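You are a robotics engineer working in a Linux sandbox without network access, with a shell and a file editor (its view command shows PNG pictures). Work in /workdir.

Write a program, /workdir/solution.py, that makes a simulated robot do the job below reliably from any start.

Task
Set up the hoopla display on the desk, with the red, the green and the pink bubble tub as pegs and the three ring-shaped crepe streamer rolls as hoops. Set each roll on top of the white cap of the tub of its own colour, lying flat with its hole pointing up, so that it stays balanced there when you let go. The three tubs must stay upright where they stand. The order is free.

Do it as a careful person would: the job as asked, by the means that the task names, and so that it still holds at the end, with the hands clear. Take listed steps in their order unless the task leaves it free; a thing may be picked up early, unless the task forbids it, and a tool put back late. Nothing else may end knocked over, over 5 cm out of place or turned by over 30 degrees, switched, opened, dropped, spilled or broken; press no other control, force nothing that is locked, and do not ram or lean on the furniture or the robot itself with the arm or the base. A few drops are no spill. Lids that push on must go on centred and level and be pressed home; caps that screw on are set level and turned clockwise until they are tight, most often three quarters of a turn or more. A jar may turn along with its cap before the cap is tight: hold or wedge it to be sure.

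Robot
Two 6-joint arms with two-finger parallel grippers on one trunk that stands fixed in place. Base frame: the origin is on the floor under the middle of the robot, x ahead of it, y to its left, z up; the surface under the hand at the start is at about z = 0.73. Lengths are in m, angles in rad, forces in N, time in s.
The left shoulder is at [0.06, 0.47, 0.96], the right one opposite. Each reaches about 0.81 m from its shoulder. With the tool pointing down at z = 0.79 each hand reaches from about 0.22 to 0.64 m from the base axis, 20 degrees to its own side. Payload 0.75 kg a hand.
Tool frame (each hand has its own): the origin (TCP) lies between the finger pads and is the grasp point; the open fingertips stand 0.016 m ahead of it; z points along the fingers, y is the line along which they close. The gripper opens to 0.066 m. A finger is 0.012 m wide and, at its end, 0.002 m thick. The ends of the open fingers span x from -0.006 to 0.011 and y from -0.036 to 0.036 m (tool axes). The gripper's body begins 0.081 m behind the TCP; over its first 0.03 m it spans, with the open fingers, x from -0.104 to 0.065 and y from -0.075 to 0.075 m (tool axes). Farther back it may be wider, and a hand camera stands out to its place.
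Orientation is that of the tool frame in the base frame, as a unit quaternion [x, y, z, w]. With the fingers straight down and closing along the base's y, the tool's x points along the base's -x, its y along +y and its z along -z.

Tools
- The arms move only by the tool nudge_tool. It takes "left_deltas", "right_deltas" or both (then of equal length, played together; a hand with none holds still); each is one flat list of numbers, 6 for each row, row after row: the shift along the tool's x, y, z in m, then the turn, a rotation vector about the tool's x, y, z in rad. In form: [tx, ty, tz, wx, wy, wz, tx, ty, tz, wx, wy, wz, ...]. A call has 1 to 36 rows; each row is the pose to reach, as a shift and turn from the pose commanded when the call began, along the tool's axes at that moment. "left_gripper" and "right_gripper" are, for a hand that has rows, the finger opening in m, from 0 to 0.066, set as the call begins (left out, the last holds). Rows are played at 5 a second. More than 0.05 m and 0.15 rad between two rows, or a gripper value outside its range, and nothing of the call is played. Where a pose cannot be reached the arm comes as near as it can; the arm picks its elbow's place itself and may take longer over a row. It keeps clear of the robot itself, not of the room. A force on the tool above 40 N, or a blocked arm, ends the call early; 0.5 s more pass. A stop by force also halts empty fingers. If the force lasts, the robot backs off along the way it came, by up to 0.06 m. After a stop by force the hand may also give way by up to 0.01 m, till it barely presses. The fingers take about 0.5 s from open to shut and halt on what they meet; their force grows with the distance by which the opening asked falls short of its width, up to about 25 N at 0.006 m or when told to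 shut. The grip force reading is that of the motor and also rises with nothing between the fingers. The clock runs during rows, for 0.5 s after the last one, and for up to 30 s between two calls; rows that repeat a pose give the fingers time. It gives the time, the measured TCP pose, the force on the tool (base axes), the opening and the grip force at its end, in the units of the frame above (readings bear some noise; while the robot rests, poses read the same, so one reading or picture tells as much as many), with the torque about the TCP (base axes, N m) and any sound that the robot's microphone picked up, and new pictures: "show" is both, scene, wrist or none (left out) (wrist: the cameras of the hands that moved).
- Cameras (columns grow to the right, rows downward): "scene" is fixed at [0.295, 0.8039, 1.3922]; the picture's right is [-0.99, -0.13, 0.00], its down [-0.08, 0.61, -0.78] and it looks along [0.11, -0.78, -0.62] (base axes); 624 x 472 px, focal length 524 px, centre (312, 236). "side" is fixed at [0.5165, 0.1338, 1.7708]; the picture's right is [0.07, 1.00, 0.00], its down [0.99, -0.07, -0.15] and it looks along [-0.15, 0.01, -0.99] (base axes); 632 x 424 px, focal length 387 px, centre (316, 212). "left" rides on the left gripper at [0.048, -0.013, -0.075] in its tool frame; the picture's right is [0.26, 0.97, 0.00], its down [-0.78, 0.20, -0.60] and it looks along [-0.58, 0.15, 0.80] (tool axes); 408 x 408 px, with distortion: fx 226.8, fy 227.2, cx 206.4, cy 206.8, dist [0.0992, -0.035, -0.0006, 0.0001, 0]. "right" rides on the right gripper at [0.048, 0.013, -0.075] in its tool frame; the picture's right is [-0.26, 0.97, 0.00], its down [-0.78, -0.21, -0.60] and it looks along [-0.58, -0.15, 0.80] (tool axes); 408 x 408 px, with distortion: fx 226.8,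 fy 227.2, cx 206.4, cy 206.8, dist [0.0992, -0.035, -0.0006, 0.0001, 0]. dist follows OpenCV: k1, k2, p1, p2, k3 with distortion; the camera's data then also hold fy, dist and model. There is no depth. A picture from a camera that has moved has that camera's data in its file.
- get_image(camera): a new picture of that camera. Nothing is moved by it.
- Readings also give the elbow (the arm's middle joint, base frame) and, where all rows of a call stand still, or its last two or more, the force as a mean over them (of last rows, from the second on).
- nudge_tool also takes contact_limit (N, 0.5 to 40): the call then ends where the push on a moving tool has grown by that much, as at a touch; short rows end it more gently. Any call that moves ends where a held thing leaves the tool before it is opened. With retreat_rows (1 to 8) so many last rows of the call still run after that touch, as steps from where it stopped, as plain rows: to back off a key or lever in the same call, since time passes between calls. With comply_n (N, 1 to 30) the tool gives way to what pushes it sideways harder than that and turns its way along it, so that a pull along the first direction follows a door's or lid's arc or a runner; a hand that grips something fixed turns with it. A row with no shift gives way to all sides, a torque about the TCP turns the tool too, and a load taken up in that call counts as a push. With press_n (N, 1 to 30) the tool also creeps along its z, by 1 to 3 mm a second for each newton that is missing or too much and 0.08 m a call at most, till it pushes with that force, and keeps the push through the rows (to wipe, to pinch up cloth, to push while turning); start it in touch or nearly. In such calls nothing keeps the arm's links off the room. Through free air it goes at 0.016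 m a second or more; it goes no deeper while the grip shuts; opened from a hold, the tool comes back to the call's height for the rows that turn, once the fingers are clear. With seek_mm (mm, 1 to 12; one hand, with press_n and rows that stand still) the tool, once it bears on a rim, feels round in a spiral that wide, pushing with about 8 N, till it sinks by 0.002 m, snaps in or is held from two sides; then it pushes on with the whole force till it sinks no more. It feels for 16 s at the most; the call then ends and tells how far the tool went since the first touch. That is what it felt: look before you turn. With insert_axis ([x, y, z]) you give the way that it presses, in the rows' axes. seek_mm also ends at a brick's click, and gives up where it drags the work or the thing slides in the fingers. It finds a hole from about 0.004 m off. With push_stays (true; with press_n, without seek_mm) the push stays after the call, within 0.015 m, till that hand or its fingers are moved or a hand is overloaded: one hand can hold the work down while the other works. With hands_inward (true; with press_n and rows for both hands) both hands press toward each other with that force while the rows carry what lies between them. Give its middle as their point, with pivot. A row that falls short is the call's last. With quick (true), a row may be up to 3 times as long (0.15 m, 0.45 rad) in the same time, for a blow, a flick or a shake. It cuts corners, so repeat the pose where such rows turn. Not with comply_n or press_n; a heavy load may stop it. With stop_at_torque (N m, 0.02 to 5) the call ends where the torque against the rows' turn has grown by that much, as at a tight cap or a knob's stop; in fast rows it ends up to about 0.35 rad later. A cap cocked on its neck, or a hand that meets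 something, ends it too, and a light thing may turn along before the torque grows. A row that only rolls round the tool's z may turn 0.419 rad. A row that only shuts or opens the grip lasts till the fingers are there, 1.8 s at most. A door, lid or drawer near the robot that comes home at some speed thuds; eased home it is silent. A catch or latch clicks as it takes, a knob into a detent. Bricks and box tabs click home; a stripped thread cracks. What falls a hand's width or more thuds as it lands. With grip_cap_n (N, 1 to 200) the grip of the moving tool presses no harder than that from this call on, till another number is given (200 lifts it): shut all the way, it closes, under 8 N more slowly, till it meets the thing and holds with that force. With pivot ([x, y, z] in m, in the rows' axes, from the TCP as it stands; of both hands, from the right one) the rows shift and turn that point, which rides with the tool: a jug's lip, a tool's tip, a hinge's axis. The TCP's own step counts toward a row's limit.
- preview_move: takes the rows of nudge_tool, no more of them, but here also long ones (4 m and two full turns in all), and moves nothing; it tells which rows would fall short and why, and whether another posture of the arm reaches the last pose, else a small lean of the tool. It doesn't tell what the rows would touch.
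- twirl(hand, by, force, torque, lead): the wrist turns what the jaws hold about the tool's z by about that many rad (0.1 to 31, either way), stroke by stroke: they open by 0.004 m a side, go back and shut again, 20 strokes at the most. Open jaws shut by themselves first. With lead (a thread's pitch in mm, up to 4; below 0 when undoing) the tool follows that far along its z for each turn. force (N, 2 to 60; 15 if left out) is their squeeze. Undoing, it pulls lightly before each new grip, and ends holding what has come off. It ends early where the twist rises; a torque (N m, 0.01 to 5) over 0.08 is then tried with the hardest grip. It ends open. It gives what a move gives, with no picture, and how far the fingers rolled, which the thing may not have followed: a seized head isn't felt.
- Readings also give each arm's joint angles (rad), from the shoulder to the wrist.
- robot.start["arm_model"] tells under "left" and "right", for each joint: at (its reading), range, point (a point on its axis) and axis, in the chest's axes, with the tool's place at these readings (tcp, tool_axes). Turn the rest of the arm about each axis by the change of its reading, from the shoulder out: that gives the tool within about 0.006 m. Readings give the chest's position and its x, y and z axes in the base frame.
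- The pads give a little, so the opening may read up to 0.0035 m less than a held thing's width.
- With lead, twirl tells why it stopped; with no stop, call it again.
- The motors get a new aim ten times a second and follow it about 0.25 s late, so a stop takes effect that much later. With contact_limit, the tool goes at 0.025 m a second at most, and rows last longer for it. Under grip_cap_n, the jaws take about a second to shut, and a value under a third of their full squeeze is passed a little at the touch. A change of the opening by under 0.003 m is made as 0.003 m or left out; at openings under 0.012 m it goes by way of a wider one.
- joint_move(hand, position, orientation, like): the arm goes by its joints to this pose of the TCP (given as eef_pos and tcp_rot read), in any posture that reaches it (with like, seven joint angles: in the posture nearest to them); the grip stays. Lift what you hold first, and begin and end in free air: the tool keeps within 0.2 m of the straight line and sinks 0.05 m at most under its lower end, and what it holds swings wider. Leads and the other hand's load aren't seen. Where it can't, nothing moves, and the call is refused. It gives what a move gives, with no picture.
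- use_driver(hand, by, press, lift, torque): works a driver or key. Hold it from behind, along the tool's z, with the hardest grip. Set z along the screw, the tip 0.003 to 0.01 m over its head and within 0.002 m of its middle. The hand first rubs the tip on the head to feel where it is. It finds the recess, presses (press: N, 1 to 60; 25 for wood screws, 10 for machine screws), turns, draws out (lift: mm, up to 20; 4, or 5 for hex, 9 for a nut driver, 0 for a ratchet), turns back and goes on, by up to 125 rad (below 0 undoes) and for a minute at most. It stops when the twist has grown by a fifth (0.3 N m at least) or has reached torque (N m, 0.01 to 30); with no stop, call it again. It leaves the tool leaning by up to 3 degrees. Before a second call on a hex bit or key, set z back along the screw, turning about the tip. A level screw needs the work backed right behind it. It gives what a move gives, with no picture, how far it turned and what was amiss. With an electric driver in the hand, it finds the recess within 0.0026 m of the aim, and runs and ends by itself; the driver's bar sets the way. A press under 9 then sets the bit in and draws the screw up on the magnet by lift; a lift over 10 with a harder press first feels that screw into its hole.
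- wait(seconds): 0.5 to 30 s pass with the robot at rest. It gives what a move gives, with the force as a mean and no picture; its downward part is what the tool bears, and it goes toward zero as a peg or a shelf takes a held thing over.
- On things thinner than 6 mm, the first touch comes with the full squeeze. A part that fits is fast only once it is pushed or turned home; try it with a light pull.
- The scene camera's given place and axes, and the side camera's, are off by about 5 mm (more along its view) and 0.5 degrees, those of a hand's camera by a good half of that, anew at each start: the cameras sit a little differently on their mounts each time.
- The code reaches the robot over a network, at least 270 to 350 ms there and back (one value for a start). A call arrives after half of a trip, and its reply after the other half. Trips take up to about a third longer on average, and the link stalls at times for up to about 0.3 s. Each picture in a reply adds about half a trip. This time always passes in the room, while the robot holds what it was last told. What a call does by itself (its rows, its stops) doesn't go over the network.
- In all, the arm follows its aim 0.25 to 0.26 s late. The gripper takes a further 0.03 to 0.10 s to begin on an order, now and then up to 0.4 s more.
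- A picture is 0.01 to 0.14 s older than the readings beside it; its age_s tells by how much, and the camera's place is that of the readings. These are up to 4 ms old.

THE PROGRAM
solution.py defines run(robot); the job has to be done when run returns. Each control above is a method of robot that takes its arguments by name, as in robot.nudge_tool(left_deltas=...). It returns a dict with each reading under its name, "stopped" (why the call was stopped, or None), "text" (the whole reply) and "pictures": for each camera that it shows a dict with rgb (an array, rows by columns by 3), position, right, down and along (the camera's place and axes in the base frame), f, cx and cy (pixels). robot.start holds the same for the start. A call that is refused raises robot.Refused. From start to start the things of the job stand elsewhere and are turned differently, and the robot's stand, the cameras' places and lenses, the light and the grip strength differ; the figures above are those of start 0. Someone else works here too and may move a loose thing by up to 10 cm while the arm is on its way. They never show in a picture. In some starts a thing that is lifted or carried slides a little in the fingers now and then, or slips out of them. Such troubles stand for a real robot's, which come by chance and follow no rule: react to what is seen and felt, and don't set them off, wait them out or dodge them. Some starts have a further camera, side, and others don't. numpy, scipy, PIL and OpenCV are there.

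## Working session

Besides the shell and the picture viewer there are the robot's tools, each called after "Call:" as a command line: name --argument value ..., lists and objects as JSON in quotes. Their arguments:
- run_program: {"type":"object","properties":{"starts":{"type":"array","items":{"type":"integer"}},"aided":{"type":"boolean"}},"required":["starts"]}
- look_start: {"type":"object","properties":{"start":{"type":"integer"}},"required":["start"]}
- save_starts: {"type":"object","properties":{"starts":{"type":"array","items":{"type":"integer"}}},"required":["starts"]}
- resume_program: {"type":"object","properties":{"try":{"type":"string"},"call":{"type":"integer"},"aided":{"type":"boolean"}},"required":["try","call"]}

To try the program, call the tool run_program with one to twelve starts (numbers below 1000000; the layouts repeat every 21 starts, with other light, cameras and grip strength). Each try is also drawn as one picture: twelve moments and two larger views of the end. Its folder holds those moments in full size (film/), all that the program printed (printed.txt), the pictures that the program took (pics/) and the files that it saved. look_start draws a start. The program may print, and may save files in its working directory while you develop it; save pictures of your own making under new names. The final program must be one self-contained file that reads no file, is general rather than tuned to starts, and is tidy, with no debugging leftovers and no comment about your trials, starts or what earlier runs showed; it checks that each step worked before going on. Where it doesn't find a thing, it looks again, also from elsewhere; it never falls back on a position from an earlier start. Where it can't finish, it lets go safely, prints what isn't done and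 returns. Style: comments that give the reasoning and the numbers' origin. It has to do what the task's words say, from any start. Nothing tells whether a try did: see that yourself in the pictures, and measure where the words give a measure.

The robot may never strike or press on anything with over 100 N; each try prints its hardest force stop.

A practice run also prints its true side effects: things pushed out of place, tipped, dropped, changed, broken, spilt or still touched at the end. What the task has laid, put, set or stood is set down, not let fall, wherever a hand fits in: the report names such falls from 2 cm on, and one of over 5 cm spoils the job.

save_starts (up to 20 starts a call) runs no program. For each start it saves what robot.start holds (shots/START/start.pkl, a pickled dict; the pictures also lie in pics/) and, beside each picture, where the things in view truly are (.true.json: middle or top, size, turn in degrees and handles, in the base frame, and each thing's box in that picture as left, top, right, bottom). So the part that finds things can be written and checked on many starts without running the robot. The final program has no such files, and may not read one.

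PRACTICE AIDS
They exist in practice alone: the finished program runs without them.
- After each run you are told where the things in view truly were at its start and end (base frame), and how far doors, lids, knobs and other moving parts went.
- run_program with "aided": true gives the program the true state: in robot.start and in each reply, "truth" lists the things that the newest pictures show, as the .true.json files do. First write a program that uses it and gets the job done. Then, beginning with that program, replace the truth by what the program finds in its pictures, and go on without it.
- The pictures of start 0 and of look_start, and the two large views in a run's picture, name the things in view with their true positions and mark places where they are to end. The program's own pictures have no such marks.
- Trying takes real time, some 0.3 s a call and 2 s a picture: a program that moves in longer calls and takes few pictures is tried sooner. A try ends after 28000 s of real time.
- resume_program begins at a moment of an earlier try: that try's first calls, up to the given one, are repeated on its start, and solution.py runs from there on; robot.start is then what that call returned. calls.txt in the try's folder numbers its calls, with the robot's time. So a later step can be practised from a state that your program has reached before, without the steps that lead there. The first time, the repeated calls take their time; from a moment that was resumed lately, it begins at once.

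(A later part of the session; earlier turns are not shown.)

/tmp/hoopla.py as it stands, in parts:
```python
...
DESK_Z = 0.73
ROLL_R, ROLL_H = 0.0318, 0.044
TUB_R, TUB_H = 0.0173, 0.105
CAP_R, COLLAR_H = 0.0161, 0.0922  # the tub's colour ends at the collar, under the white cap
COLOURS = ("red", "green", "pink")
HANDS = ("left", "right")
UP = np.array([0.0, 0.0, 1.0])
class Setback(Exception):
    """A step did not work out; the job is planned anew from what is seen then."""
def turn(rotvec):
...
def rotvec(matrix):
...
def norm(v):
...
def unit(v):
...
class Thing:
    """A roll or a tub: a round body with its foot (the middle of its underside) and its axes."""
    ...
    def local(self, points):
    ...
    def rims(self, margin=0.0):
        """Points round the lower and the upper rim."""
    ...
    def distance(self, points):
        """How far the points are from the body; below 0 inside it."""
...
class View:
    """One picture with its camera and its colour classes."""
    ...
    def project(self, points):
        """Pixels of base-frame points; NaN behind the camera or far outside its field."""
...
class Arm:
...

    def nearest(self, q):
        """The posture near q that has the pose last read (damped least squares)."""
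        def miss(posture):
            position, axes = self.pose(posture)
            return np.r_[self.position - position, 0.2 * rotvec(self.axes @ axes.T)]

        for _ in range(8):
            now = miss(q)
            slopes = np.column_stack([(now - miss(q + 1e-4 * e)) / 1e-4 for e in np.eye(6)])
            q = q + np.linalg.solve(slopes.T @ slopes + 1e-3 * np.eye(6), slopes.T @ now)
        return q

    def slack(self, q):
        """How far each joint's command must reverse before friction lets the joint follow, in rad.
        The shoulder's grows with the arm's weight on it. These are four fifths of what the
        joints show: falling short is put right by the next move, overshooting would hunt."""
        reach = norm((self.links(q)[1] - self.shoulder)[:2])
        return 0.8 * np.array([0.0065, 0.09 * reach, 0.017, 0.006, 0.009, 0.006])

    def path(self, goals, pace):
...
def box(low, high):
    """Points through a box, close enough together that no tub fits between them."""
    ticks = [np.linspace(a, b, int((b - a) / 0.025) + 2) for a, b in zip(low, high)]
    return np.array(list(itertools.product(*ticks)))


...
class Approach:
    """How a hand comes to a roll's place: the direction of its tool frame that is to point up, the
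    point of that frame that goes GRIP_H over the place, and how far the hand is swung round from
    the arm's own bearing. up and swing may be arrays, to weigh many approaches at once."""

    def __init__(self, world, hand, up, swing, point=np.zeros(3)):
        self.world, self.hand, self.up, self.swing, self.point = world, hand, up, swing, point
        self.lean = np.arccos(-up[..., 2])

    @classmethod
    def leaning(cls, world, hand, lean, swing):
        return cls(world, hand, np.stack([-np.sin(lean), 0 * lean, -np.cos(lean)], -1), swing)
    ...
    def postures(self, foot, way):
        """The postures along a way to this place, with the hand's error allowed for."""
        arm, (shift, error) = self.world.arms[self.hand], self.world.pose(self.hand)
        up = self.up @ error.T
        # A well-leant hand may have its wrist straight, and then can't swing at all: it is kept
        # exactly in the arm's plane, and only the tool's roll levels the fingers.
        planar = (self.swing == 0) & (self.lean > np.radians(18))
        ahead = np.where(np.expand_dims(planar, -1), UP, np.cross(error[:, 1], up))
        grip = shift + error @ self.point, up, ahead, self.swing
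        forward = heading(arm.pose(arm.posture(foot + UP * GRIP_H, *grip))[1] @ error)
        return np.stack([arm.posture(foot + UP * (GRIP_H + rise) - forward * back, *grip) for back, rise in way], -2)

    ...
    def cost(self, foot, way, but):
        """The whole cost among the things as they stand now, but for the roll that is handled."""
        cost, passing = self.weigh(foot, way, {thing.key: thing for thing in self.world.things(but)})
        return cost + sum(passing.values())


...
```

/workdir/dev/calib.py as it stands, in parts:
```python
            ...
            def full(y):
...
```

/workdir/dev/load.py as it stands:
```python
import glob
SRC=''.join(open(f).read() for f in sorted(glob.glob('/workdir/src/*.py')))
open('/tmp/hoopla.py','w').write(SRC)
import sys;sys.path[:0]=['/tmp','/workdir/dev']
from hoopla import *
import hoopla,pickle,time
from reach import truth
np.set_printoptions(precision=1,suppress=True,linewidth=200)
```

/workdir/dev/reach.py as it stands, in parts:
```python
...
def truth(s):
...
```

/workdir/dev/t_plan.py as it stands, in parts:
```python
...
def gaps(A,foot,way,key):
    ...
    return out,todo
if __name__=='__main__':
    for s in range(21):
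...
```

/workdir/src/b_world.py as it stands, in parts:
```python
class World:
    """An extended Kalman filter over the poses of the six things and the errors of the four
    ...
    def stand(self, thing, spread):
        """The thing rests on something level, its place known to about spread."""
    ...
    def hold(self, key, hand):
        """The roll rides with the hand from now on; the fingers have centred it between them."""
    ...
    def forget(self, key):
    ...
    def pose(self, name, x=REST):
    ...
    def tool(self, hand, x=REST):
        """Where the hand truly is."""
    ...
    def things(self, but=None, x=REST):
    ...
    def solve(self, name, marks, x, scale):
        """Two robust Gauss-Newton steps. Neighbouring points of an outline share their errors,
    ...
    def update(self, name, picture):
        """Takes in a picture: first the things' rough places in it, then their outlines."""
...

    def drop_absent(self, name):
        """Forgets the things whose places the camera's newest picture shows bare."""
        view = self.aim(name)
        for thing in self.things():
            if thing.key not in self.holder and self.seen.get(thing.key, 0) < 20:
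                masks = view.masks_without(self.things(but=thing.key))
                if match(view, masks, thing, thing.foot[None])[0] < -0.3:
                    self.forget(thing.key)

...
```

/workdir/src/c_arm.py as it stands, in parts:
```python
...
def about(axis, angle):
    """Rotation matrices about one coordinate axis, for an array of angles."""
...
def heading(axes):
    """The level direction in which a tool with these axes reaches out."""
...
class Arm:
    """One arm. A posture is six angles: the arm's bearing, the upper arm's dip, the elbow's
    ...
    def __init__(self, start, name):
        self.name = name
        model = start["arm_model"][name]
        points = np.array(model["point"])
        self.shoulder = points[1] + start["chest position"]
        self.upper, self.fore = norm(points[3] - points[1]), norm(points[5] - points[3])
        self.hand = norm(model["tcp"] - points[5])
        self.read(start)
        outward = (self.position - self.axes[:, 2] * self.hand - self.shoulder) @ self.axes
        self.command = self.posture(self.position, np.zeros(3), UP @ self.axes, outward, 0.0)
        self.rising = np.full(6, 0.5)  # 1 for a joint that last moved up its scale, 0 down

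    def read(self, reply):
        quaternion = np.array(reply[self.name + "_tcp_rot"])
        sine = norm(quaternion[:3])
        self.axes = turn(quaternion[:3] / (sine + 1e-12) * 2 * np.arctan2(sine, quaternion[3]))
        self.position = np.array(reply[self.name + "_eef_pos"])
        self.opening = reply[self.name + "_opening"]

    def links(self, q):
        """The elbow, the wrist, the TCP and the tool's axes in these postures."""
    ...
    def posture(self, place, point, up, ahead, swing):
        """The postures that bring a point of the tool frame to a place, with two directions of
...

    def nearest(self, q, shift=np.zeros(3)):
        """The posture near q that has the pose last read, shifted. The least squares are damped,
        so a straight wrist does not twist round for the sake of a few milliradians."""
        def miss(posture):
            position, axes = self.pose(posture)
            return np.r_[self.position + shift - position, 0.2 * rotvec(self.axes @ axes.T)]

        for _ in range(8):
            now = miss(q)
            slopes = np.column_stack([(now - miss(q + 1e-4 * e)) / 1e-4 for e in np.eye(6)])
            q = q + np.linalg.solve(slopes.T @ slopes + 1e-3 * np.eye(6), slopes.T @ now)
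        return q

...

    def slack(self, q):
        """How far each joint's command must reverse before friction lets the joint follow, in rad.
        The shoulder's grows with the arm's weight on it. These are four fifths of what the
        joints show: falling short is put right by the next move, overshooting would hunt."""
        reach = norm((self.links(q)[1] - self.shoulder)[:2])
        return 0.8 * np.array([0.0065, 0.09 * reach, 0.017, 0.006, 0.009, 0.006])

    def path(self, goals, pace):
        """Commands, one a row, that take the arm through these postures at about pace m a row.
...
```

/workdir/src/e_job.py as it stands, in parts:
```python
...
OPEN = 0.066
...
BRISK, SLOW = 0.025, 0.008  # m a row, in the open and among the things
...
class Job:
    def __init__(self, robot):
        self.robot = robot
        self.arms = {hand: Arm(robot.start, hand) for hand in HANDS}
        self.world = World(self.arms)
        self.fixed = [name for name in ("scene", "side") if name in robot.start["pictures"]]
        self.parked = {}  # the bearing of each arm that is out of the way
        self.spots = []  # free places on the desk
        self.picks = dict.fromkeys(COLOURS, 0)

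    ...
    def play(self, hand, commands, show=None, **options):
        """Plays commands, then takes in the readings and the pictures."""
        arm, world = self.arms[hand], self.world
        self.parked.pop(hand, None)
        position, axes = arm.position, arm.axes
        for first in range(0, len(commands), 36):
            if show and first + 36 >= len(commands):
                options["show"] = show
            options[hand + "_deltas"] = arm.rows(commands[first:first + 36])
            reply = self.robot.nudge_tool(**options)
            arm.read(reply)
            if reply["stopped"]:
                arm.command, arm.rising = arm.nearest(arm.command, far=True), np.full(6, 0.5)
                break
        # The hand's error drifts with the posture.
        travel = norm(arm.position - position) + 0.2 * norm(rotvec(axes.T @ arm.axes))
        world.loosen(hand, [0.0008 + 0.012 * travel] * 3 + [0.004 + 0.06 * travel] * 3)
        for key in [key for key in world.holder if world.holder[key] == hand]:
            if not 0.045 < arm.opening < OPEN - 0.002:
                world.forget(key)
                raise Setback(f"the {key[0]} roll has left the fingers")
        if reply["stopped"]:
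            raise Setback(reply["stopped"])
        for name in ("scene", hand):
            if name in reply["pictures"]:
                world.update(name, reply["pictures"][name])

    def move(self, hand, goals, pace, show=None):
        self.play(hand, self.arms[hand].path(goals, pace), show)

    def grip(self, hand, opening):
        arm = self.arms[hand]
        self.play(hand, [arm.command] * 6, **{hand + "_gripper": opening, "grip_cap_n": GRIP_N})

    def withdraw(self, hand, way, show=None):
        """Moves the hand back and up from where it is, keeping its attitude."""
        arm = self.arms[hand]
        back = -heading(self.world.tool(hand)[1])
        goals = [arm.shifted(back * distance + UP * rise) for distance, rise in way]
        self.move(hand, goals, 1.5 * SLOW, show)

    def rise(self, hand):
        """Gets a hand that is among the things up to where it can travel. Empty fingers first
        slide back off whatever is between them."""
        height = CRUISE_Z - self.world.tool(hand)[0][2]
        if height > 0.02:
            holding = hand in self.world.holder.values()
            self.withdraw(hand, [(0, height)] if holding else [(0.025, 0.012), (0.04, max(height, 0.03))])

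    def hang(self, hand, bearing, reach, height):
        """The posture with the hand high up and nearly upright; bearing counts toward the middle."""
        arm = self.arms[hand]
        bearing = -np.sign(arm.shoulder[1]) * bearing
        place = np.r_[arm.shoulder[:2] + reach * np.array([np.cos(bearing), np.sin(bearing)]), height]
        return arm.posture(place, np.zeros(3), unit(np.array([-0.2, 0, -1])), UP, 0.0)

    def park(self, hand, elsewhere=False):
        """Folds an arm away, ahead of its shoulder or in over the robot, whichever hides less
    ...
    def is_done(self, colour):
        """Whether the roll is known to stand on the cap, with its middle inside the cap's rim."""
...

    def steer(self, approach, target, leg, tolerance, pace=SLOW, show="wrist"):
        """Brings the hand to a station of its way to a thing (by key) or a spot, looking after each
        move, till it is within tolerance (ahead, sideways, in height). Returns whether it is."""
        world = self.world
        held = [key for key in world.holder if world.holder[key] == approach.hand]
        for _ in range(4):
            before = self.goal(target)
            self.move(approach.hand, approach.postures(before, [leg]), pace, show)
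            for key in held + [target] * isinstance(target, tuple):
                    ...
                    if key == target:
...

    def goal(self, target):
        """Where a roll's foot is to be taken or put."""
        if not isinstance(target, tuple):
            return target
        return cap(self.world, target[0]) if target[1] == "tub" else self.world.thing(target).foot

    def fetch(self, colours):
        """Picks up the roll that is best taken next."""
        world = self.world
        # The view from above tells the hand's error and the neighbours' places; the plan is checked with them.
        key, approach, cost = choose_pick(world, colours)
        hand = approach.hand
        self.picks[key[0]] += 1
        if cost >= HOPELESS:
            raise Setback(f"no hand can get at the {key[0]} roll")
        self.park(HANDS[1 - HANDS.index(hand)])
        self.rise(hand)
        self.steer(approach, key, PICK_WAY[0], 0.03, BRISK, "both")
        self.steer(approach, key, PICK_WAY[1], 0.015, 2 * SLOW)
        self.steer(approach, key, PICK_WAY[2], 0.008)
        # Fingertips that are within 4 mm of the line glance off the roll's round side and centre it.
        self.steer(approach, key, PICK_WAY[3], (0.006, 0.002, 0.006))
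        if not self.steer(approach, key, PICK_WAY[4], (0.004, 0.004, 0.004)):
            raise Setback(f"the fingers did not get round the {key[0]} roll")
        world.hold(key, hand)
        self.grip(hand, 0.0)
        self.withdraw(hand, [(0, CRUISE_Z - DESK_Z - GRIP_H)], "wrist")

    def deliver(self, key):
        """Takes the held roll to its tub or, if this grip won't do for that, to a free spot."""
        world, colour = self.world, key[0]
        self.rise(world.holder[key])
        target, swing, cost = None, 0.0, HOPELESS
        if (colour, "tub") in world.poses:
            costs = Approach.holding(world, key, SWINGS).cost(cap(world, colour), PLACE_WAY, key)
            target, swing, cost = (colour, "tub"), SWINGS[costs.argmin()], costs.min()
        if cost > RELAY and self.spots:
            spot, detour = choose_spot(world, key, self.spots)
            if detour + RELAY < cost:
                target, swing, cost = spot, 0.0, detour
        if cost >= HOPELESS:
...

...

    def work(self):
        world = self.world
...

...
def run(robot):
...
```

```bash
cd /workdir; python - <<'EOF'
s=open('/workdir/src/c_arm.py').read()
old=s[s.index("    def nearest(self"):s.index("    def slack(")]
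new='''    def nearest(self, q):
        """The posture near q that has the pose last read. The least squares are damped, so that
        a straight wrist does not twist round for the sake of a few milliradians."""
        def miss(posture):
            position, axes = self.pose(posture)
            return np.r_[self.position - position, 0.2 * rotvec(self.axes @ axes.T)]

        for _ in range(4):
            now = miss(q)
            slopes = np.column_stack([(now - miss(q + 1e-4 * e)) / 1e-4 for e in np.eye(6)])
            q = q + np.linalg.solve(slopes.T @ slopes + 1e-3 * np.eye(6), slopes.T @ now)
        return q

    def halt(self, commands):
        """After a stop among these commands, the pose read is the one commanded."""
        self.command = self.nearest(min(commands, key=lambda q: norm(self.pose(q)[0] - self.position)))
        self.rising = np.array([0.5, 0.9, 0.5, 0.5, 0.5, 0.5])  # a shoulder trails least on its way down

'''
open('/workdir/src/c_arm.py','w').write(s.replace(old,new))
EOF
cat > src/d_plan.py <<'EOF'
# ---------------------------------------------------------------- planning

def box(low, high):
    """Points through a box, close enough together that no tub fits between them."""
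    ticks = [np.linspace(a, b, int((b - a) / 0.025) + 2) for a, b in zip(low, high)]
    return np.array(list(itertools.product(*ticks)))


# The open hand in the tool frame, from the data sheet and from the fixed cameras' pictures.
FINGERS = np.concatenate([np.linspace([x, side * 0.036, 0.016], [root, side * 0.06, -0.04], 6)
                          for x, root in ((-0.006, -0.022), (0.011, 0.025)) for side in (-1, 1)])
HAND_BODY = np.concatenate([box((-0.022, -0.06, -0.081), (0.025, 0.06, -0.04)),  # the fingers' roots
                            box((-0.035, -0.075, -0.125), (0.035, 0.075, -0.081)),  # their rail
                            box((0.03, -0.03, -0.10), (0.065, 0.03, -0.065)),  # the camera
                            box((-0.104, -0.03, -0.15), (-0.035, 0.03, -0.081)),  # the motor
                            box((-0.035, -0.035, -0.23), (0.035, 0.035, -0.125))])  # the wrist
PLATE_X, PLATE_Z = 0.19, 0.833  # front edge and top of the plate that the arms stand on

GRIP_H = 0.029  # the TCP over a held roll's foot: the fingertips end 12 mm above its underside
LEANS = np.radians([6, 15, 21, 27, 33, 39, 45])  # forward, from fingers straight down
SWINGS = np.radians([0, -20, 20, -40, 40, -65, 65, -90, 90, -130, 130])
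# Ways in, as stations (back, up) from the goal in m. They start above the loaded tubs and go only
# ahead and down, so that the joints seldom reverse. The fingers slide round a roll from behind,
# where they have room to spare, rather than come down past its rim.
DESK_WAY = ((0.07, 0.18), (0.055, 0.09), (0.04, 0.05), (0.03, 0.022), (0.0, 0.0))
CAP_WAY = ((0.05, 0.08), (0.02, 0.04), (0.004, 0.014), (0.0, 0.0))
CRUISE_Z = 0.945  # at this height of the TCP a held roll clears a loaded tub by over 3 cm
# Costs: 1 is a slight drawback, such as passing 2 cm from a thing.
RELAY = 8.0  # setting a roll down on the way, to take it again
HOPELESS = 1000.0


class Approach:
    """How a hand comes to a roll's place: the direction of its tool frame that is to point up, the
    point of that frame that goes GRIP_H over the place, and how far the hand is swung round from
    the arm's own bearing. lean and swing may be arrays, to weigh many approaches at once."""

    def __init__(self, world, hand, lean, swing):
        self.world, self.hand, self.lean, self.swing = world, hand, lean, swing
        self.up, self.point = np.stack([-np.sin(lean), 0 * lean, -np.cos(lean)], -1), np.zeros(3)

    @classmethod
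    def holding(cls, world, key, swing):
        """The approach that keeps the held roll upright, however it now sits in the fingers."""
        foot, axes = world.pose(key)
        approach = cls(world, world.holder[key], np.arccos(-axes[2, 2]), swing)
        approach.up, approach.point = axes[:, 2], foot + axes[:, 2] * GRIP_H
        return approach

    def postures(self, foot, way):
        """The postures at the stations of a way to this place, with the hand's error allowed for."""
        arm, (shift, error) = self.world.arms[self.hand], self.world.pose(self.hand)
        up = self.up @ error.T
        # A well-leant hand may have its wrist straight, and then cannot swing at all. So it is
        # kept exactly in the arm's plane, and only the tool's roll levels the fingers.
        planar = (self.swing == 0) & (self.lean > np.radians(18))
        ahead = np.where(np.expand_dims(planar, -1), UP, np.cross(error[:, 1], up))
        grip = shift + error @ self.point, up, ahead, self.swing
        forward = heading(arm.pose(arm.posture(foot + UP * GRIP_H, *grip))[1] @ error)
        return np.stack([arm.posture(foot + UP * (GRIP_H + rise) - forward * back, *grip) for back, rise in way], -2)

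    def foot(self):
        """The place that the hand is at now."""
        position, axes = self.world.tool(self.hand)
        return position + axes @ self.point - UP * GRIP_H

    def miss(self, foot, station=(0, 0)):
        """How far the hand is from a station of its way: ahead, to the left and above."""
        offset, ahead = self.foot() - foot, heading(self.world.tool(self.hand)[1])
        return np.array([offset @ ahead + station[0], offset @ np.cross(UP, ahead), offset[2] - station[1]])

    def weigh(self, foot, way, obstacles):
        """What the posture costs, and what passing each of the obstacles costs, by their names."""
        q = self.postures(foot, way)
        q = np.concatenate([q, (q[..., 1:, :] + q[..., :-1, :]) / 2], -2)
        (position, axes), (shift, error) = self.world.arms[self.hand].pose(q), self.world.pose(self.hand)
        shape = shift + np.concatenate([FINGERS, HAND_BODY]) @ error.T
        points = position[..., None, :] + shape @ np.swapaxes(axes, -1, -2)
        x, z = points[..., len(FINGERS):, 0], points[..., len(FINGERS):, 2]

        def crowding(gaps, wanted=0.03):
            gap = gaps.min((-2, -1))
            return (np.maximum(wanted - gap, 0) / 0.008) ** 2 + np.where(gap < 0.003, HOPELESS, 0)

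        # With the elbow bent by under 0.7 rad, friction alone can read as a 40 N push. A forearm
        # that twists far, or much along the way, is near its singular posture.
        bend, twist = q[..., 2], q[..., 3]
        awkward = (bend.min(-1) < 0.45) | (bend.max(-1) > 2.6) | (np.ptp(twist, axis=-1) > 0.6)
        # From 25 to 40 degrees of lean the camera sees a tub best, past the near rim of a held roll.
        view = (self.lean - np.radians(32)) / np.radians(10 if way is CAP_WAY else 30)
        # Beyond the things of the job stands other stock, as high as the tubs.
        unknown = max(thing.foot[0] for thing in self.world.things()) + 0.06
        cost = ((np.maximum(0.85 - bend.min(-1), 0) / 0.1) ** 2 + (np.abs(twist).max(-1) / 0.7) ** 4
                + np.where(awkward, HOPELESS, 0) + np.abs(self.swing) + view ** 2
                + crowding(np.maximum(x - PLATE_X, z - PLATE_Z), 0.025) + crowding(z - DESK_Z, 0.035)
                + crowding(np.maximum(unknown - x, z - DESK_Z - TUB_H), 0.02))
        # The fingers always pass close over the cap that they load.
        return cost, {name: crowding(thing.distance(points), 0.015 if norm((thing.foot - foot)[..., :2]) < 0.01 else 0.03)
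                      for name, thing in obstacles.items()}

    def cost(self, foot, way, but):
        """The whole cost among the things as they stand now, but for the roll that is handled."""
        cost, passing = self.weigh(foot, way, {thing.key: thing for thing in self.world.things(but)})
        return cost + sum(passing.values())


def cap(world, colour):
    return world.thing((colour, "tub")).foot + UP * TUB_H


def choose_pick(world, colours):
    """The first pick of the best order: the roll's key, the approach and its cost. A roll is set
    down with the hand and the lean that took it, and is in the way both on the desk and on its tub."""
    obstacles = {thing.key: thing for thing in world.things()}
    obstacles.update({(colour, "placed"): Thing((colour, "roll"), cap(world, colour)) for colour in colours})
    tables = {}
    for hand, colour in itertools.product(HANDS, colours):
        approaches = Approach(world, hand, LEANS[:, None], SWINGS)
        tables[hand, colour, "pick"] = approaches.weigh(obstacles[colour, "roll"].foot, DESK_WAY, obstacles)
        tables[hand, colour, "place"] = approaches.weigh(cap(world, colour), CAP_WAY, obstacles)

    def costs(colour, step, before):
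        absent = {(c, "roll" if c in before else "placed") for c in colours} | {(colour, "roll")}
        return np.array([cost + sum(passing[name] for name in passing if name not in absent)
                         for cost, passing in (tables[hand, colour, step] for hand in HANDS)])

    def totals(colour, before):
        place = costs(colour, "place", before)
        return costs(colour, "pick", before) + np.minimum(place.min(2, keepdims=True), place.min() + RELAY)

    def order_cost(order):  # of orders that cost the same, the one with its hardest step last
        return sum(totals(colour, order[:i]).min() * 0.99 ** i for i, colour in enumerate(order))

    colour = min(itertools.permutations(colours), key=order_cost)[0]
    total = totals(colour, ())
    hand, lean, swing = np.unravel_index(total.argmin(), total.shape)
    return (colour, "roll"), Approach(world, HANDS[hand], LEANS[lean], SWINGS[swing]), total.min()


def choose_spot(world, key, spots):
    """Of these free spots, the best to set the held roll down on and take it from again, and its cost."""
    spots = np.array(spots)[:, None]
    cost = Approach.holding(world, key, 0.0).cost(spots, DESK_WAY, key)[:, 0]
    if (key[0], "tub") in world.poses:
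        onward = [Approach(world, hand, LEANS, 0.0).cost(spots, DESK_WAY, key)
                  + Approach(world, hand, LEANS[:, None], SWINGS).cost(cap(world, key[0]), CAP_WAY, key).min(1)
                  for hand in HANDS]
        cost = cost + np.minimum(np.min(onward, (0, 2)), HOPELESS / 2)
    return spots[cost.argmin(), 0], cost.min()


EOF
python - <<'EOF'
s=open('/workdir/src/e_job.py').read()
s=s.replace('PICK_WAY','DESK_WAY').replace('PLACE_WAY','CAP_WAY')
s=s.replace('''        self.spots = []  # free places on the desk
''','''        self.approaches = {}  # how each hand last came down among the things
        self.spots = []  # free places on the desk
''')
s=s.replace('''arm.command, arm.rising = arm.nearest(arm.command, far=True), np.full(6, 0.5)''','''arm.halt(commands[first:first + 36])''')
old=s[s.index("    def withdraw("):s.index("    def hang(")]
new='''    def withdraw(self, hand, way, show=None):
        """Moves the hand back and up from where it is, keeping its attitude."""
        approach = self.approaches[hand]
        self.move(hand, approach.postures(approach.foot(), way), 1.5 * SLOW, show)

    def rise(self, hand):
        """Gets a hand that is among the things up to where it can travel. Empty fingers first
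        slide back off whatever is between them."""
        height = CRUISE_Z - self.world.tool(hand)[0][2]
        if height > 0.025 and hand in self.approaches:
            self.withdraw(hand, [(0, height)] if self.held(hand) else [(0.025, 0.012), (0.04, height)])

    def held(self, hand):
        return next((key for key, holder in self.world.holder.items() if holder == hand), None)

'''
s=s.replace(old,new)
old=s[s.index("        for key in [key for key in world.holder"):s.index('        if reply["stopped"]:\n            raise')]
new='''        key = self.held(hand)
        if key and not 0.045 < arm.opening < OPEN - 0.002:
            world.forget(key)
            raise Setback(f"the {key[0]} roll is not in the fingers")
'''
s=s.replace(old,new)
s=s.replace('''                world.update(name, reply["pictures"][name])

''','''                world.update(name, reply["pictures"][name])
        if key and hand in reply["pictures"]:
            self.approaches[hand] = Approach.holding(world, key, self.approaches[hand].swing)

''')
old=s[s.index("    def steer("):s.index("    def work(")]
new='''    def goal(self, target):
        """Where a roll's foot is to be taken or put: target is a thing's key or a spot."""
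        if not isinstance(target, tuple):
            return target
        return cap(self.world, target[0]) if target[1] == "tub" else self.world.thing(target).foot

    def steer(self, hand, target, station, tolerance, pace=SLOW, show="wrist"):
        """Brings the hand to a station of its way, looking after each move, till it is within
        tolerance (ahead, sideways, in height). Returns whether it is."""
        world = self.world
        for _ in range(4):
            before = self.goal(target)
            self.move(hand, self.approaches[hand].postures(before, [station]), pace, show)
            # From the highest stations the target may be just outside the hand camera's picture.
            if isinstance(target, tuple) and station[1] < 0.07 and not world.confirms(target):
                world.forget(target)
                raise Setback(f"the {target[0]} {target[1]} is not seen where it was")
            if norm(self.goal(target) - before) > 0.025:
                raise Setback("what the hand was making for has been moved")
            if (np.abs(self.approaches[hand].miss(self.goal(target), station)) < tolerance).all():
                return True
        return False

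    def descend(self, hand, key, target, way, stations):
        """Takes the hand over to its way and down the upper stations, making sure at each that the
        way is still about as free as it was planned."""
        planned = self.approaches[hand].cost(self.goal(target), way, key)
        for i, station in enumerate(way[:stations]):
            self.steer(hand, target, station, 0.03 / (i + 1), 1.5 * SLOW if i else BRISK, "both" if i < 2 else "wrist")
            if self.approaches[hand].cost(self.goal(target), way, key) > planned + RELAY:
                raise Setback("the way in is not as free as it seemed")

    def fetch(self, colours):
        """Picks up the roll that is best taken next."""
        key, approach, cost = choose_pick(self.world, colours)
        hand = approach.hand
        self.picks[key[0]] += 1
        if cost >= HOPELESS:
            raise Setback(f"no hand can get the {key[0]} roll to its tub")
        self.park(HANDS[1 - HANDS.index(hand)])
        self.rise(hand)
        self.approaches[hand] = approach
        self.descend(hand, key, key, DESK_WAY, 3)
        # Fingertips a few mm off the line glance off the roll's round side and centre it.
        self.steer(hand, key, DESK_WAY[3], (0.006, 0.002, 0.006))
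        if not self.steer(hand, key, DESK_WAY[4], 0.004):
            raise Setback(f"the fingers did not get round the {key[0]} roll")
        self.world.hold(key, hand)
        self.grip(hand, 0.0)
        self.withdraw(hand, [(0, CRUISE_Z - DESK_Z - GRIP_H)], "wrist")

    def deliver(self, key):
        """Takes the held roll to its tub or, if this grip will not do for that, to a free spot."""
        world, colour, hand = self.world, key[0], self.world.holder[key]
        self.rise(hand)
        target, swing, cost = None, 0.0, HOPELESS
        if (colour, "tub") in world.poses:
            costs = Approach.holding(world, key, SWINGS).cost(cap(world, colour), CAP_WAY, key)
            target, swing, cost = (colour, "tub"), SWINGS[costs.argmin()], costs.min()
        if cost > RELAY and self.spots:
            spot, detour = choose_spot(world, key, self.spots)
            if detour + RELAY < cost:
                target, swing, cost = spot, 0.0, detour
        if cost >= HOPELESS:
            raise Setback(f"there is nowhere to put the {colour} roll")
        self.approaches[hand] = Approach.holding(world, key, swing)
        self.set_down(hand, key, target)

    def set_down(self, hand, key, target):
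        """Sets the held roll on a tub or a spot, lets go and sees that it stays."""
        world, on_tub = self.world, isinstance(target, tuple)
        self.descend(hand, key, target, CAP_WAY if on_tub else DESK_WAY, 2)
        for _ in range(3):
            self.steer(hand, target, CAP_WAY[2], (0.003, 0.002, 0.006) if on_tub else 0.008)
            self.touch_down(hand, target)
            # 6 mm leaves the roll's middle 10 mm inside the cap's rim.
            if not on_tub or norm(self.approaches[hand].miss(self.goal(target))[:2]) < 0.006:
                break
            self.withdraw(hand, [(0, 0.025)], "wrist")
        else:
            raise Setback(f"the {key[0]} roll would not come down on the middle of the cap")
        world.stand(Thing(key, np.r_[world.thing(key).foot[:2], self.goal(target)[2]]), 0.003)
        self.grip(hand, OPEN)
        # Backward the fingers are soon wide of the roll; upward they would pass its whole side.
        self.withdraw(hand, [(0.03, 0.012), (0.055, 0.06)], "both")
        if not world.confirms(key) or on_tub and not self.is_done(key[0]):
            world.forget(key)
            raise Setback(f"the {key[0]} roll did not stay where it was put")

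    def touch_down(self, hand, target):
        """Lowers the held roll till it rests. The force reading is mostly friction, but the arm is
        so soft that a few mm of command press with only a newton or two: the roll rests when
        the hand no longer follows."""
        arm, approach, stalls = self.arms[hand], self.approaches[hand], 0
        self.move(hand, approach.postures(self.goal(target), [(0, 0)]), SLOW / 2)
        for _ in range(8):
            height, gap = arm.position[2], approach.miss(self.goal(target))[2]
            self.move(hand, approach.postures(approach.foot(), [(0, -0.003)]), SLOW / 2)
            stalls = stalls + 1 if height - arm.position[2] < 0.0012 else 0
            if stalls >= (1 if gap < 0.002 else 2):  # friction alone can swallow one step
                self.play(hand, [arm.command], "wrist")
                return
        raise Setback("the roll found nothing to rest on")

'''
s=s.replace(old,new)
open('/workdir/src/e_job.py','w').write(s)
s=open('/workdir/src/b_world.py').read()
s=s.replace('''    def drop_absent(self, name):''','''    def confirms(self, key):
        """Whether the newest picture showed the thing; of a tub, a band beyond a held roll will do."""
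        return self.seen.get(key, 0) >= (20 if key[1] == "roll" else 8)

    def drop_absent(self, name):''').replace("self.seen.get(thing.key, 0) < 20:","not self.confirms(thing.key):")
open('/workdir/src/b_world.py','w').write(s)
EOF
cat > dev/mock.py <<'EOF'
"""Crude stand-in for the simulator: slack joints, hand error, ray-cast pictures. For logic tests only."""
from load import *
from scipy.spatial.transform import Rotation
COL={'red':(.8,.13,.1),'green':(.2,.55,.2),'pink':(.93,.5,.58)}
class Refused(Exception):pass
class Mock:
    Refused=Refused
    def __init__(s,n,events=(),seed=0,side=True):
        s.rng=np.random.default_rng(seed+n);d,o=truth(n%21);s.d=d;s.events=list(events);s.calls=0;s.npics=0;s.notes=[]
        s.T={(c,k):Thing((c,k),np.r_[xy,DESK_Z]) for (k,c),xy in o.items()}
        s.K={h:Arm(d,h) for h in HANDS};s.qc={h:s.K[h].command.copy() for h in HANDS};s.q={h:s.qc[h].copy() for h in HANDS}
        s.cmd={h:s.K[h].pose(s.q[h]) for h in HANDS};s.op={h:.066 for h in HANDS};s.held={}
        s.err={h:(s.rng.normal(0,.005,3),s.rng.normal(0,.04,3),s.rng.normal(0,.003,(3,3)),s.rng.normal(0,.012,(3,3))) for h in HANDS}
        s.cerr={c:(s.rng.normal(0,.005,3),turn(s.rng.normal(0,.006,3))) for c in('scene','side')}
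        s.mount={}
        for h in HANDS:
            v=View(d['pictures'][h]);a=s.K[h];s.mount[h]=(v.position-a.position)@a.axes,a.axes.T@v.axes
        s.rays={};s.mingap={};s.t=0
        s.start=s.reply(['scene']+['side']*side+list(HANDS));s.start['arm_model']=d['arm_model']
    def true(s,h,q=None):
        q=s.q[h] if q is None else q
        p,R=s.K[h].pose(q);a,b,A,B=s.err[h];return p+R@(a+A@np.sin(q[:3])),R@turn(b+B@np.sin(q[:3]))
    def render(s,c):
        s.npics+=1;pic={k:v for k,v in s.d['pictures'][c].items()};v=View(pic);H,W=v.rgb.shape[:2]
        if c in HANDS:
            p,R=s.K[c].pose(s.q[c]);m,M=s.mount[c];G=R@M;pic.update(position=p+R@m,right=G[:,0],down=G[:,1],along=G[:,2])
            p,R=s.true(c);v.position,v.axes=p+R@m,R@M
        else: v.position=v.position+s.cerr[c][0];v.axes=s.cerr[c][1]@v.axes
        if c not in s.rays:
            uv=np.stack(np.meshgrid(np.arange(W),np.arange(H)),-1).reshape(-1,1,2).astype(np.float32)
            Km=np.array([[v.focal[0],0,v.centre[0]],[0,v.focal[1],v.centre[1]],[0,0,1]])
            s.rays[c]=np.c_[cv2.undistortPoints(uv,Km,v.dist)[:,0],np.ones(H*W)]
        D=s.rays[c]@v.axes.T;t=(DESK_Z-v.position[2])/D[:,2];P=v.position+t[:,None]*D
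        desk=(t>0)&(P[:,0]>.23)&(P[:,0]<1)&(np.abs(P[:,1])<.5);img=np.where(desk[:,None],[.92,.78,.52],[.5,.5,.42]);depth=np.where(desk,t,9.)
        for T in s.T.values():
            parts=[(ROLL_R,0,ROLL_H,COL[T.colour])] if T.kind=='roll' else [(TUB_R,0,.03,COL[T.colour]),(TUB_R,.03,.058,np.array(COL[T.colour])*.9),(TUB_R,.058,COLLAR_H-.002,COL[T.colour]),(CAP_R,0,COLLAR_H,COL[T.colour]),(CAP_R,COLLAR_H,TUB_H,(.95,.95,.95))]
            o=T.local(v.position);w=D@T.axes;a=(w[:,:2]**2).sum(1)+1e-12;b=w[:,:2]@o[:2]/a
            for r,lo,hi,col in parts:
                root=b*b-(o[:2]@o[:2]-r*r)/a;i=np.nonzero(root>0)[0];hf=np.sqrt(root[i]);f=(np.array([[lo],[hi]])-o[2])/w[i,2]
                en=np.maximum(-b[i]-hf,f.min(0));hit=(en<np.minimum(-b[i]+hf,f.max(0)))&(en>0)&(en<depth[i]);i=i[hit];depth[i]=en[hit];img[i]=col
        img=np.ascontiguousarray(img.reshape(H,W,3),np.float32);depth=depth.reshape(H,W)
        def blob(pts):
            u=v.project(pts);ok=np.isfinite(u[:,0])
            if ok.sum()>2:
                m=np.zeros((H,W),np.uint8);cv2.fillConvexPoly(m,cv2.convexHull(u[ok].round().astype(np.int32)),1)
                img[(m>0)&(depth>((pts[ok]-v.position)@v.axes[:,2]).mean())]=.15
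        for h in HANDS:
            p,R=s.true(h)
            for sg in(-1,1): F=FINGERS[FINGERS[:,1]*sg>0]-[0,sg*(.066-s.op[h])/2,0];blob(p+np.r_[F,F*[1,0,1]+[0,sg*s.op[h]/2,0]]@R.T)
            if c not in HANDS:
                blob(p+HAND_BODY@R.T);e,w,_,_=s.K[h].links(s.q[h]);B=box([-.03]*3,[.03]*3)
                blob(np.r_[e+B,w+B]);blob(np.r_[e+B,s.K[h].shoulder+B])
        img=cv2.GaussianBlur(img,(0,0),.7)+s.rng.normal(0,.005,img.shape)
        pic['rgb']=(img.clip(0,1)*255).astype(np.uint8);return pic
    def reply(s,cams,stopped=None):
        r={'stopped':stopped,'text':'','time':s.t,'chest position':s.d['chest position'],'pictures':{c:s.render(c) for c in cams}}
        for h in HANDS:
            p,R=s.K[h].pose(s.q[h]);r[h+'_eef_pos']=list(p.round(4));r[h+'_tcp_rot']=list(Rotation.from_matrix(R).as_quat().round(3));r[h+'_opening']=s.op[h]
        return r
    def get_image(s,camera): return {'pictures':{camera:s.render(camera)}}
    def support(s,foot):
        for T in s.T.values():
            if T.kind=='tub' and norm((T.foot-foot)[:2])<ROLL_R+CAP_R and foot[2]>DESK_Z+.08: return DESK_Z+TUB_H,T
        return DESK_Z,None
    def drop(s,h):
        key,_,_=s.held.pop(h);T=s.T[key];z,tub=s.support(T.foot)
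        off=norm((tub.foot-T.foot)[:2]) if tub else 0
        s.notes.append(f'{key[0]} let go {1000*(T.rims()[:,2].min()-z):.1f} mm over {"tub" if tub else "desk"}, off {off*1000:.1f}, tilt {np.degrees(np.arccos(T.axes[2,2])):.1f}')
        s.T[key]=Thing(key,np.r_[T.foot[:2],z]) if off<CAP_R else Thing(key,np.r_[(tub.foot+unit(T.foot-tub.foot-UP*(T.foot-tub.foot)[2])*.08)[:2],DESK_Z])
    def nudge_tool(s,show=None,grip_cap_n=None,**a):
        s.calls+=1;h='left' if 'left_deltas' in a else 'right';rows=np.array(a[h+'_deltas']).reshape(-1,6);K=s.K[h];stopped=None
        st=np.diff(np.r_[[np.zeros(6)],rows],axis=0)
        if len(rows)>36 or np.linalg.norm(st[:,:3],axis=1).max()>.05 or max(norm(rotvec(turn(a_[3:]).T@turn(b_[3:]))) for a_,b_ in zip(np.r_[[np.zeros(6)],rows],rows))>.15: raise Refused('rows')
        g=a.get(h+'_gripper')
        if g is not None:
            if g>.06:
                s.op[h]=g
                if h in s.held:s.drop(h)
            else:
                p,R=s.true(h);s.op[h]=0
                for key,T in s.T.items():
                    m=(T.middle-p)@R
                    if T.kind=='roll' and norm(m)<.022:
                        s.notes.append(f'{key[0]} gripped at {m*1000}');s.held[h]=key,(T.foot-p)@R-[0,m[1],0],turn(s.rng.normal(0,.02,3))@R.T@T.axes;s.op[h]=.056
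        p0,R0=s.cmd[h];noise=s.rng.normal(0,.002,6);s.t+=.8
        for row in rows:
            s.t+=.2;K.position,K.axes=s.cmd[h]=p0+R0@row[:3],R0@turn(row[3:]);s.qc[h]=K.nearest(K.nearest(s.qc[h]))
            w=K.slack(s.qc[h])/.8;lo=s.qc[h]-w/2+noise;lo[1]=s.qc[h][1]-.005+noise[1];q=np.clip(s.q[h],lo,lo+w)
            if h in s.held:
                key,f,A=s.held[h]
                for _ in range(3):
                    p,R=s.true(h,q);T=Thing(key,p+R@f,R@A);pen=s.support(T.foot)[0]-T.foot[2]
                    if pen>0:q[1]-=pen/norm((p-K.shoulder)[:2])
                p,R=s.true(h,q);s.T[key]=Thing(key,p+R@f,R@A)
            s.q[h]=q;p,R=s.true(h);pts=p+np.r_[FINGERS,HAND_BODY]@R.T
            if h in s.held: pts=np.r_[pts,s.T[s.held[h][0]].rims()]
            for key,T in s.T.items():
                if h in s.held and key[0]==s.held[h][0][0] and (key[1]=='roll' or norm((T.foot-p)[:2])<.06):continue
                g=T.distance(pts).min()
                if T.kind=='roll' and norm((T.foot-p)[:2])<.045: continue
                s.mingap[key]=min(s.mingap.get(key,9),g)
            s.mingap['plate']=min(s.mingap.get('plate',9),np.maximum(pts[:,0]-PLATE_X,pts[:,2]-PLATE_Z).min())
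            o=HANDS[1-HANDS.index(h)];po,Ro=s.true(o);s.mingap['arm']=min(s.mingap.get('arm',9),np.linalg.norm(pts[::7,None]-(po+HAND_BODY[::7]@Ro.T),axis=2).min())
            for e in list(s.events):
                r=e(s,h)
                if r: s.events.remove(e);stopped=r if isinstance(r,str) else None
            if stopped: s.qc[h]=s.q[h].copy();s.cmd[h]=K.pose(s.q[h]);break
        return s.reply({None:[],'wrist':[h],'scene':['scene'],'both':['scene',h]}[show],stopped)
    def result(s):
        return [round(1000*norm(s.T[c,'roll'].foot-s.T[c,'tub'].foot-UP*TUB_H),1) for c in COLOURS]
def shove(kind,near,nth=0):
    def e(s,h):
        p=s.true(h)[0]
        for key,T in s.T.items():
            if T.kind==kind and (h in s.held)==(kind=='tub') and T.foot[2]<.74 and norm(T.foot+UP*T.height-p)<near and (kind=='roll' or key[0]==s.held[h][0][0]):
                for _ in range(200):
                    a=s.rng.uniform(0,7);f=T.foot+s.rng.uniform(.03,.1)*np.array([np.cos(a),np.sin(a),0])
                    if .29<f[0]<.7 and abs(f[1])<.43 and all(norm((f-U.foot)[:2])>.075 for U in s.T.values() if U is not T): s.T[key]=Thing(key,f);s.notes.append(f'shoved {key}');return True
    return e
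def slip(s,h):
    if h in s.held and s.true(h)[0][2]>.8+.14*s.rng.random() and s.rng.random()<.1:
        s.drop(h);s.op[h]=0;return 'the held thing left the tool'
def slide(s,h):
    if h in s.held and s.rng.random()<.02:
        k,f,A=s.held[h];s.held[h]=k,f+s.rng.normal(0,.005,3)*[1,0,1],turn([0,s.rng.normal(0,.15),0])@A;s.notes.append('slid');return True
if __name__=='__main__':
    ev={'-':lambda:[],'roll':lambda:[shove('roll',.1)],'tub':lambda:[shove('tub',.12)],'slip':lambda:[slip],'slide':lambda:[slide]*3}[sys.argv[1]]
    for n in map(int,sys.argv[2:]):
        m=Mock(n,ev(),side=n%2==0);t0=time.time();run(m)
        print(n,m.result(),'calls',m.calls,'pics',m.npics,'t',round(m.t),'gap',min((round(v*1000),str(k)) for k,v in m.mingap.items()),round(time.time()-t0));print('    '+'\n    '.join(m.notes),flush=True)
EOF
cd dev; python mock.py - 0 1 3
```

```text
All three rolls stand on their tubs.
0 [1.9, 2.9, 2.7] calls 71 pics 71 t 215 gap (17, "('green', 'tub')") 15
    red gripped at [-1.1  0.9  5.9]
    red let go -0.5 mm over tub, off 1.9, tilt 0.9
    green gripped at [3.6 0.4 5.6]
    green let go -0.2 mm over tub, off 2.9, tilt 0.4
    pink gripped at [5.6 0.  5.7]
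    pink let go -0.1 mm over desk, off 0.0, tilt 0.1
    pink gripped at [ 3.5 -1.   5.6]
    pink let go -0.3 mm over tub, off 2.7, tilt 0.5
All three rolls stand on their tubs.
1 [2.1, 1.0, 2.1] calls 51 pics 53 t 147 gap (18, "('green', 'tub')") 11
    green gripped at [ 3.9 -1.1  6.2]
    green let go -0.3 mm over tub, off 1.0, tilt 0.5
    red gripped at [5.5 2.1 6.3]
    red let go -0.2 mm over tub, off 2.1, tilt 0.4
    pink gripped at [ 0.9 -1.4  5.8]
    pink let go -0.3 mm over tub, off 2.1, tilt 0.6
All three rolls stand on their tubs.
3 [3.5, 4.5, 2.4] calls 56 pics 53 t 161 gap (13, "('green', 'tub')") 11
    pink gripped at [ 2.2 -2.   6.1]
    pink let go -0.4 mm over tub, off 2.4, tilt 0.7
    green gripped at [5.3 1.1 7.5]
    green let go -0.3 mm over tub, off 4.5, tilt 0.5
    red gripped at [4.8 0.8 6.6]
    red let go -0.1 mm over tub, off 3.5, tilt 0.2
```

```bash
cd /workdir; cat > dev/tail.py <<'EOF'


# ======== development only ========
import pickle as _pickle, traceback as _tb, sys as _sys
np.set_printoptions(precision=1, suppress=True, linewidth=200)
_run = run
class _Rec:
    def __init__(s, robot):
        s.r, s.start, s.Refused, s.log = robot, robot.start, robot.Refused, [('start', {}, robot.start)]
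    def __getattr__(s, name):
        def call(**a):
            r = getattr(s.r, name)(**a); s.log.append((name, a, r)); return r
        return call
def _truth(job):
    out = ''
    for t in job.robot.log[-1][2].get('truth', []):
        kind = 'tub' if 'bubble' in t['name'] else 'roll' if 'crepe' in t['name'] else None
        c = [u for u in job.world.things() if u.kind == kind]
        if not c: continue
        u = min(c, key=lambda u: norm(u.middle - t['centre']))
        if u.key == job._key or u.key == (job._key[0], 'tub') or t['tilt'] > 2:
            out += f" {u.colour[0]}{kind[0]}{np.array(t['centre'])*1000} t{t['tilt']} e{(u.middle - t['centre'])*1000}"
    return out
_play = Job.play
def _p(job, hand, commands, show=None, **o):
    fr = _sys._getframe(1); names = []
    while fr and len(names) < 4:
        if fr.f_code.co_name not in ('move', '_s', '_p'): names.append(fr.f_code.co_name)
        if 'key' in fr.f_locals and isinstance(fr.f_locals['key'], tuple): job._key = fr.f_locals['key']
        fr = fr.f_back
    job._key = getattr(job, '_key', ('', ''))
    f1 = _sys._getframe(1); goal = f1.f_locals.get('goals'); f2 = _sys._getframe(2)
    try:
        _play(job, hand, commands, show, **o)
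    finally:
        arm = job.arms[hand]; r = job.robot.log[-1][2]; line = f"{len(job.robot.log)-1:3d} t={r['time']:5.1f} {hand[0]} {names[0][:8]:8s} n{len(commands):2d} p{arm.position*1000}"
        if goal is not None: line += f" trk{(arm.position - arm.pose(goal[-1])[0]) @ about(2, goal[-1][0])*1000}"
        if f2.f_code.co_name in ('steer', 'touch_down'):
            try: line += f" miss{job.approaches[hand].miss(job.goal(f2.f_locals['target']), f2.f_locals.get('station', (0, 0)))*1000}"
            except KeyError: pass
        line += f" F{norm(r[hand+'_wrist_force']):.0f} op{arm.opening*1000:.1f}"
        if show: line += ' seen ' + ' '.join(f'{k[0][0]}{k[1][0]}{v}' for k, v in job.world.seen.items()) + f" err{job.world.poses[hand][0]*1000}{np.degrees(rotvec(job.world.poses[hand][1]))}"
        k = job.held(hand)
        if k and show: f, A = job.world.poses[k]; line += f" held{(f + A[:, 2]*GRIP_H)*1000} lean{np.degrees(np.arccos(-A[2, 2])):.1f} side{np.degrees(A[1, 2]):.1f}"
        print(line + _truth(job) + (f" STOP {r['stopped']}" if r['stopped'] else ''))
Job.play = _p
_choose = choose_pick
def choose_pick(world, colours):
    k, a, c = _choose(world, colours); print(f'PLAN {k} {a.hand} lean {np.degrees(a.lean):.0f} swing {np.degrees(a.swing):.0f} cost {c:.1f}'); return k, a, c
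_stand = World.stand
def _st(w, thing, spread):
    if spread == 0.015: print('MOVED', thing.key, (thing.foot - w.thing(thing.key).foot)*1000)
    _stand(w, thing, spread)
World.stand = _st
_forget = World.forget
def _fg(w, key):
    print('FORGET', key); _forget(w, key)
World.forget = _fg
def run(robot):
    rec = _Rec(robot)
    try:
        _run(rec)
    except Exception:
        print(_tb.format_exc())
    finally:
        if not hasattr(robot, 'notes'): _pickle.dump(rec.log, open('log.pkl', 'wb'))
EOF
cat > dev/build.sh <<'EOF'
#!/bin/bash
cd /workdir
if [ "$1" = final ]; then cat src/*.py > solution.py; else cat src/*.py dev/tail.py > solution.py; fi
python -m py_compile solution.py && rm -rf __pycache__ && wc -l solution.py
EOF
chmod +x dev/build.sh; dev/build.sh; cd dev; python - <<'EOF' | head -30
import mock,sys
sys.path.insert(0,'/workdir');sys.dont_write_bytecode=True
import solution
m=mock.Mock(1);solution.run(m)
EOF
```

```text
1047 solution.py
PLAN ('green', 'roll') left lean 27 swing 0 cost 0.3
Traceback (most recent call last):
  File "/workdir/solution.py", line 1043, in run
    _run(rec)
    ~~~~^^^^^
  File "/workdir/solution.py", line 979, in run
    job.work()
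    ~~~~~~~~^^
  File "/workdir/solution.py", line 966, in work
    self.fetch(ready)
    ~~~~~~~~~~^^^^^^^
  File "/workdir/solution.py", line 880, in fetch
    self.park(HANDS[1 - HANDS.index(hand)])
    ~~~~~~~~~^^^^^^^^^^^^^^^^^^^^^^^^^^^^^^
  File "/workdir/solution.py", line 793, in park
    self.move(hand, [self.hang(hand, bearing, 0.28, 1.08)], BRISK)
    ~~~~~~~~~^^^^^^^^^^^^^^^^^^^^^^^^^^^^^^^^^^^^^^^^^^^^^^^^^^^^^
  File "/workdir/solution.py", line 749, in move
    self.play(hand, self.arms[hand].path(goals, pace), show)
    ~~~~~~~~~^^^^^^^^^^^^^^^^^^^^^^^^^^^^^^^^^^^^^^^^^^^^^^^
  File "/workdir/solution.py", line 1022, in _p
    line += f" F{norm(r[hand+'_wrist_force']):.0f} op{arm.opening*1000:.1f}"
                      ~^^^^^^^^^^^^^^^^^^^^^
KeyError: 'right_wrist_force'
```

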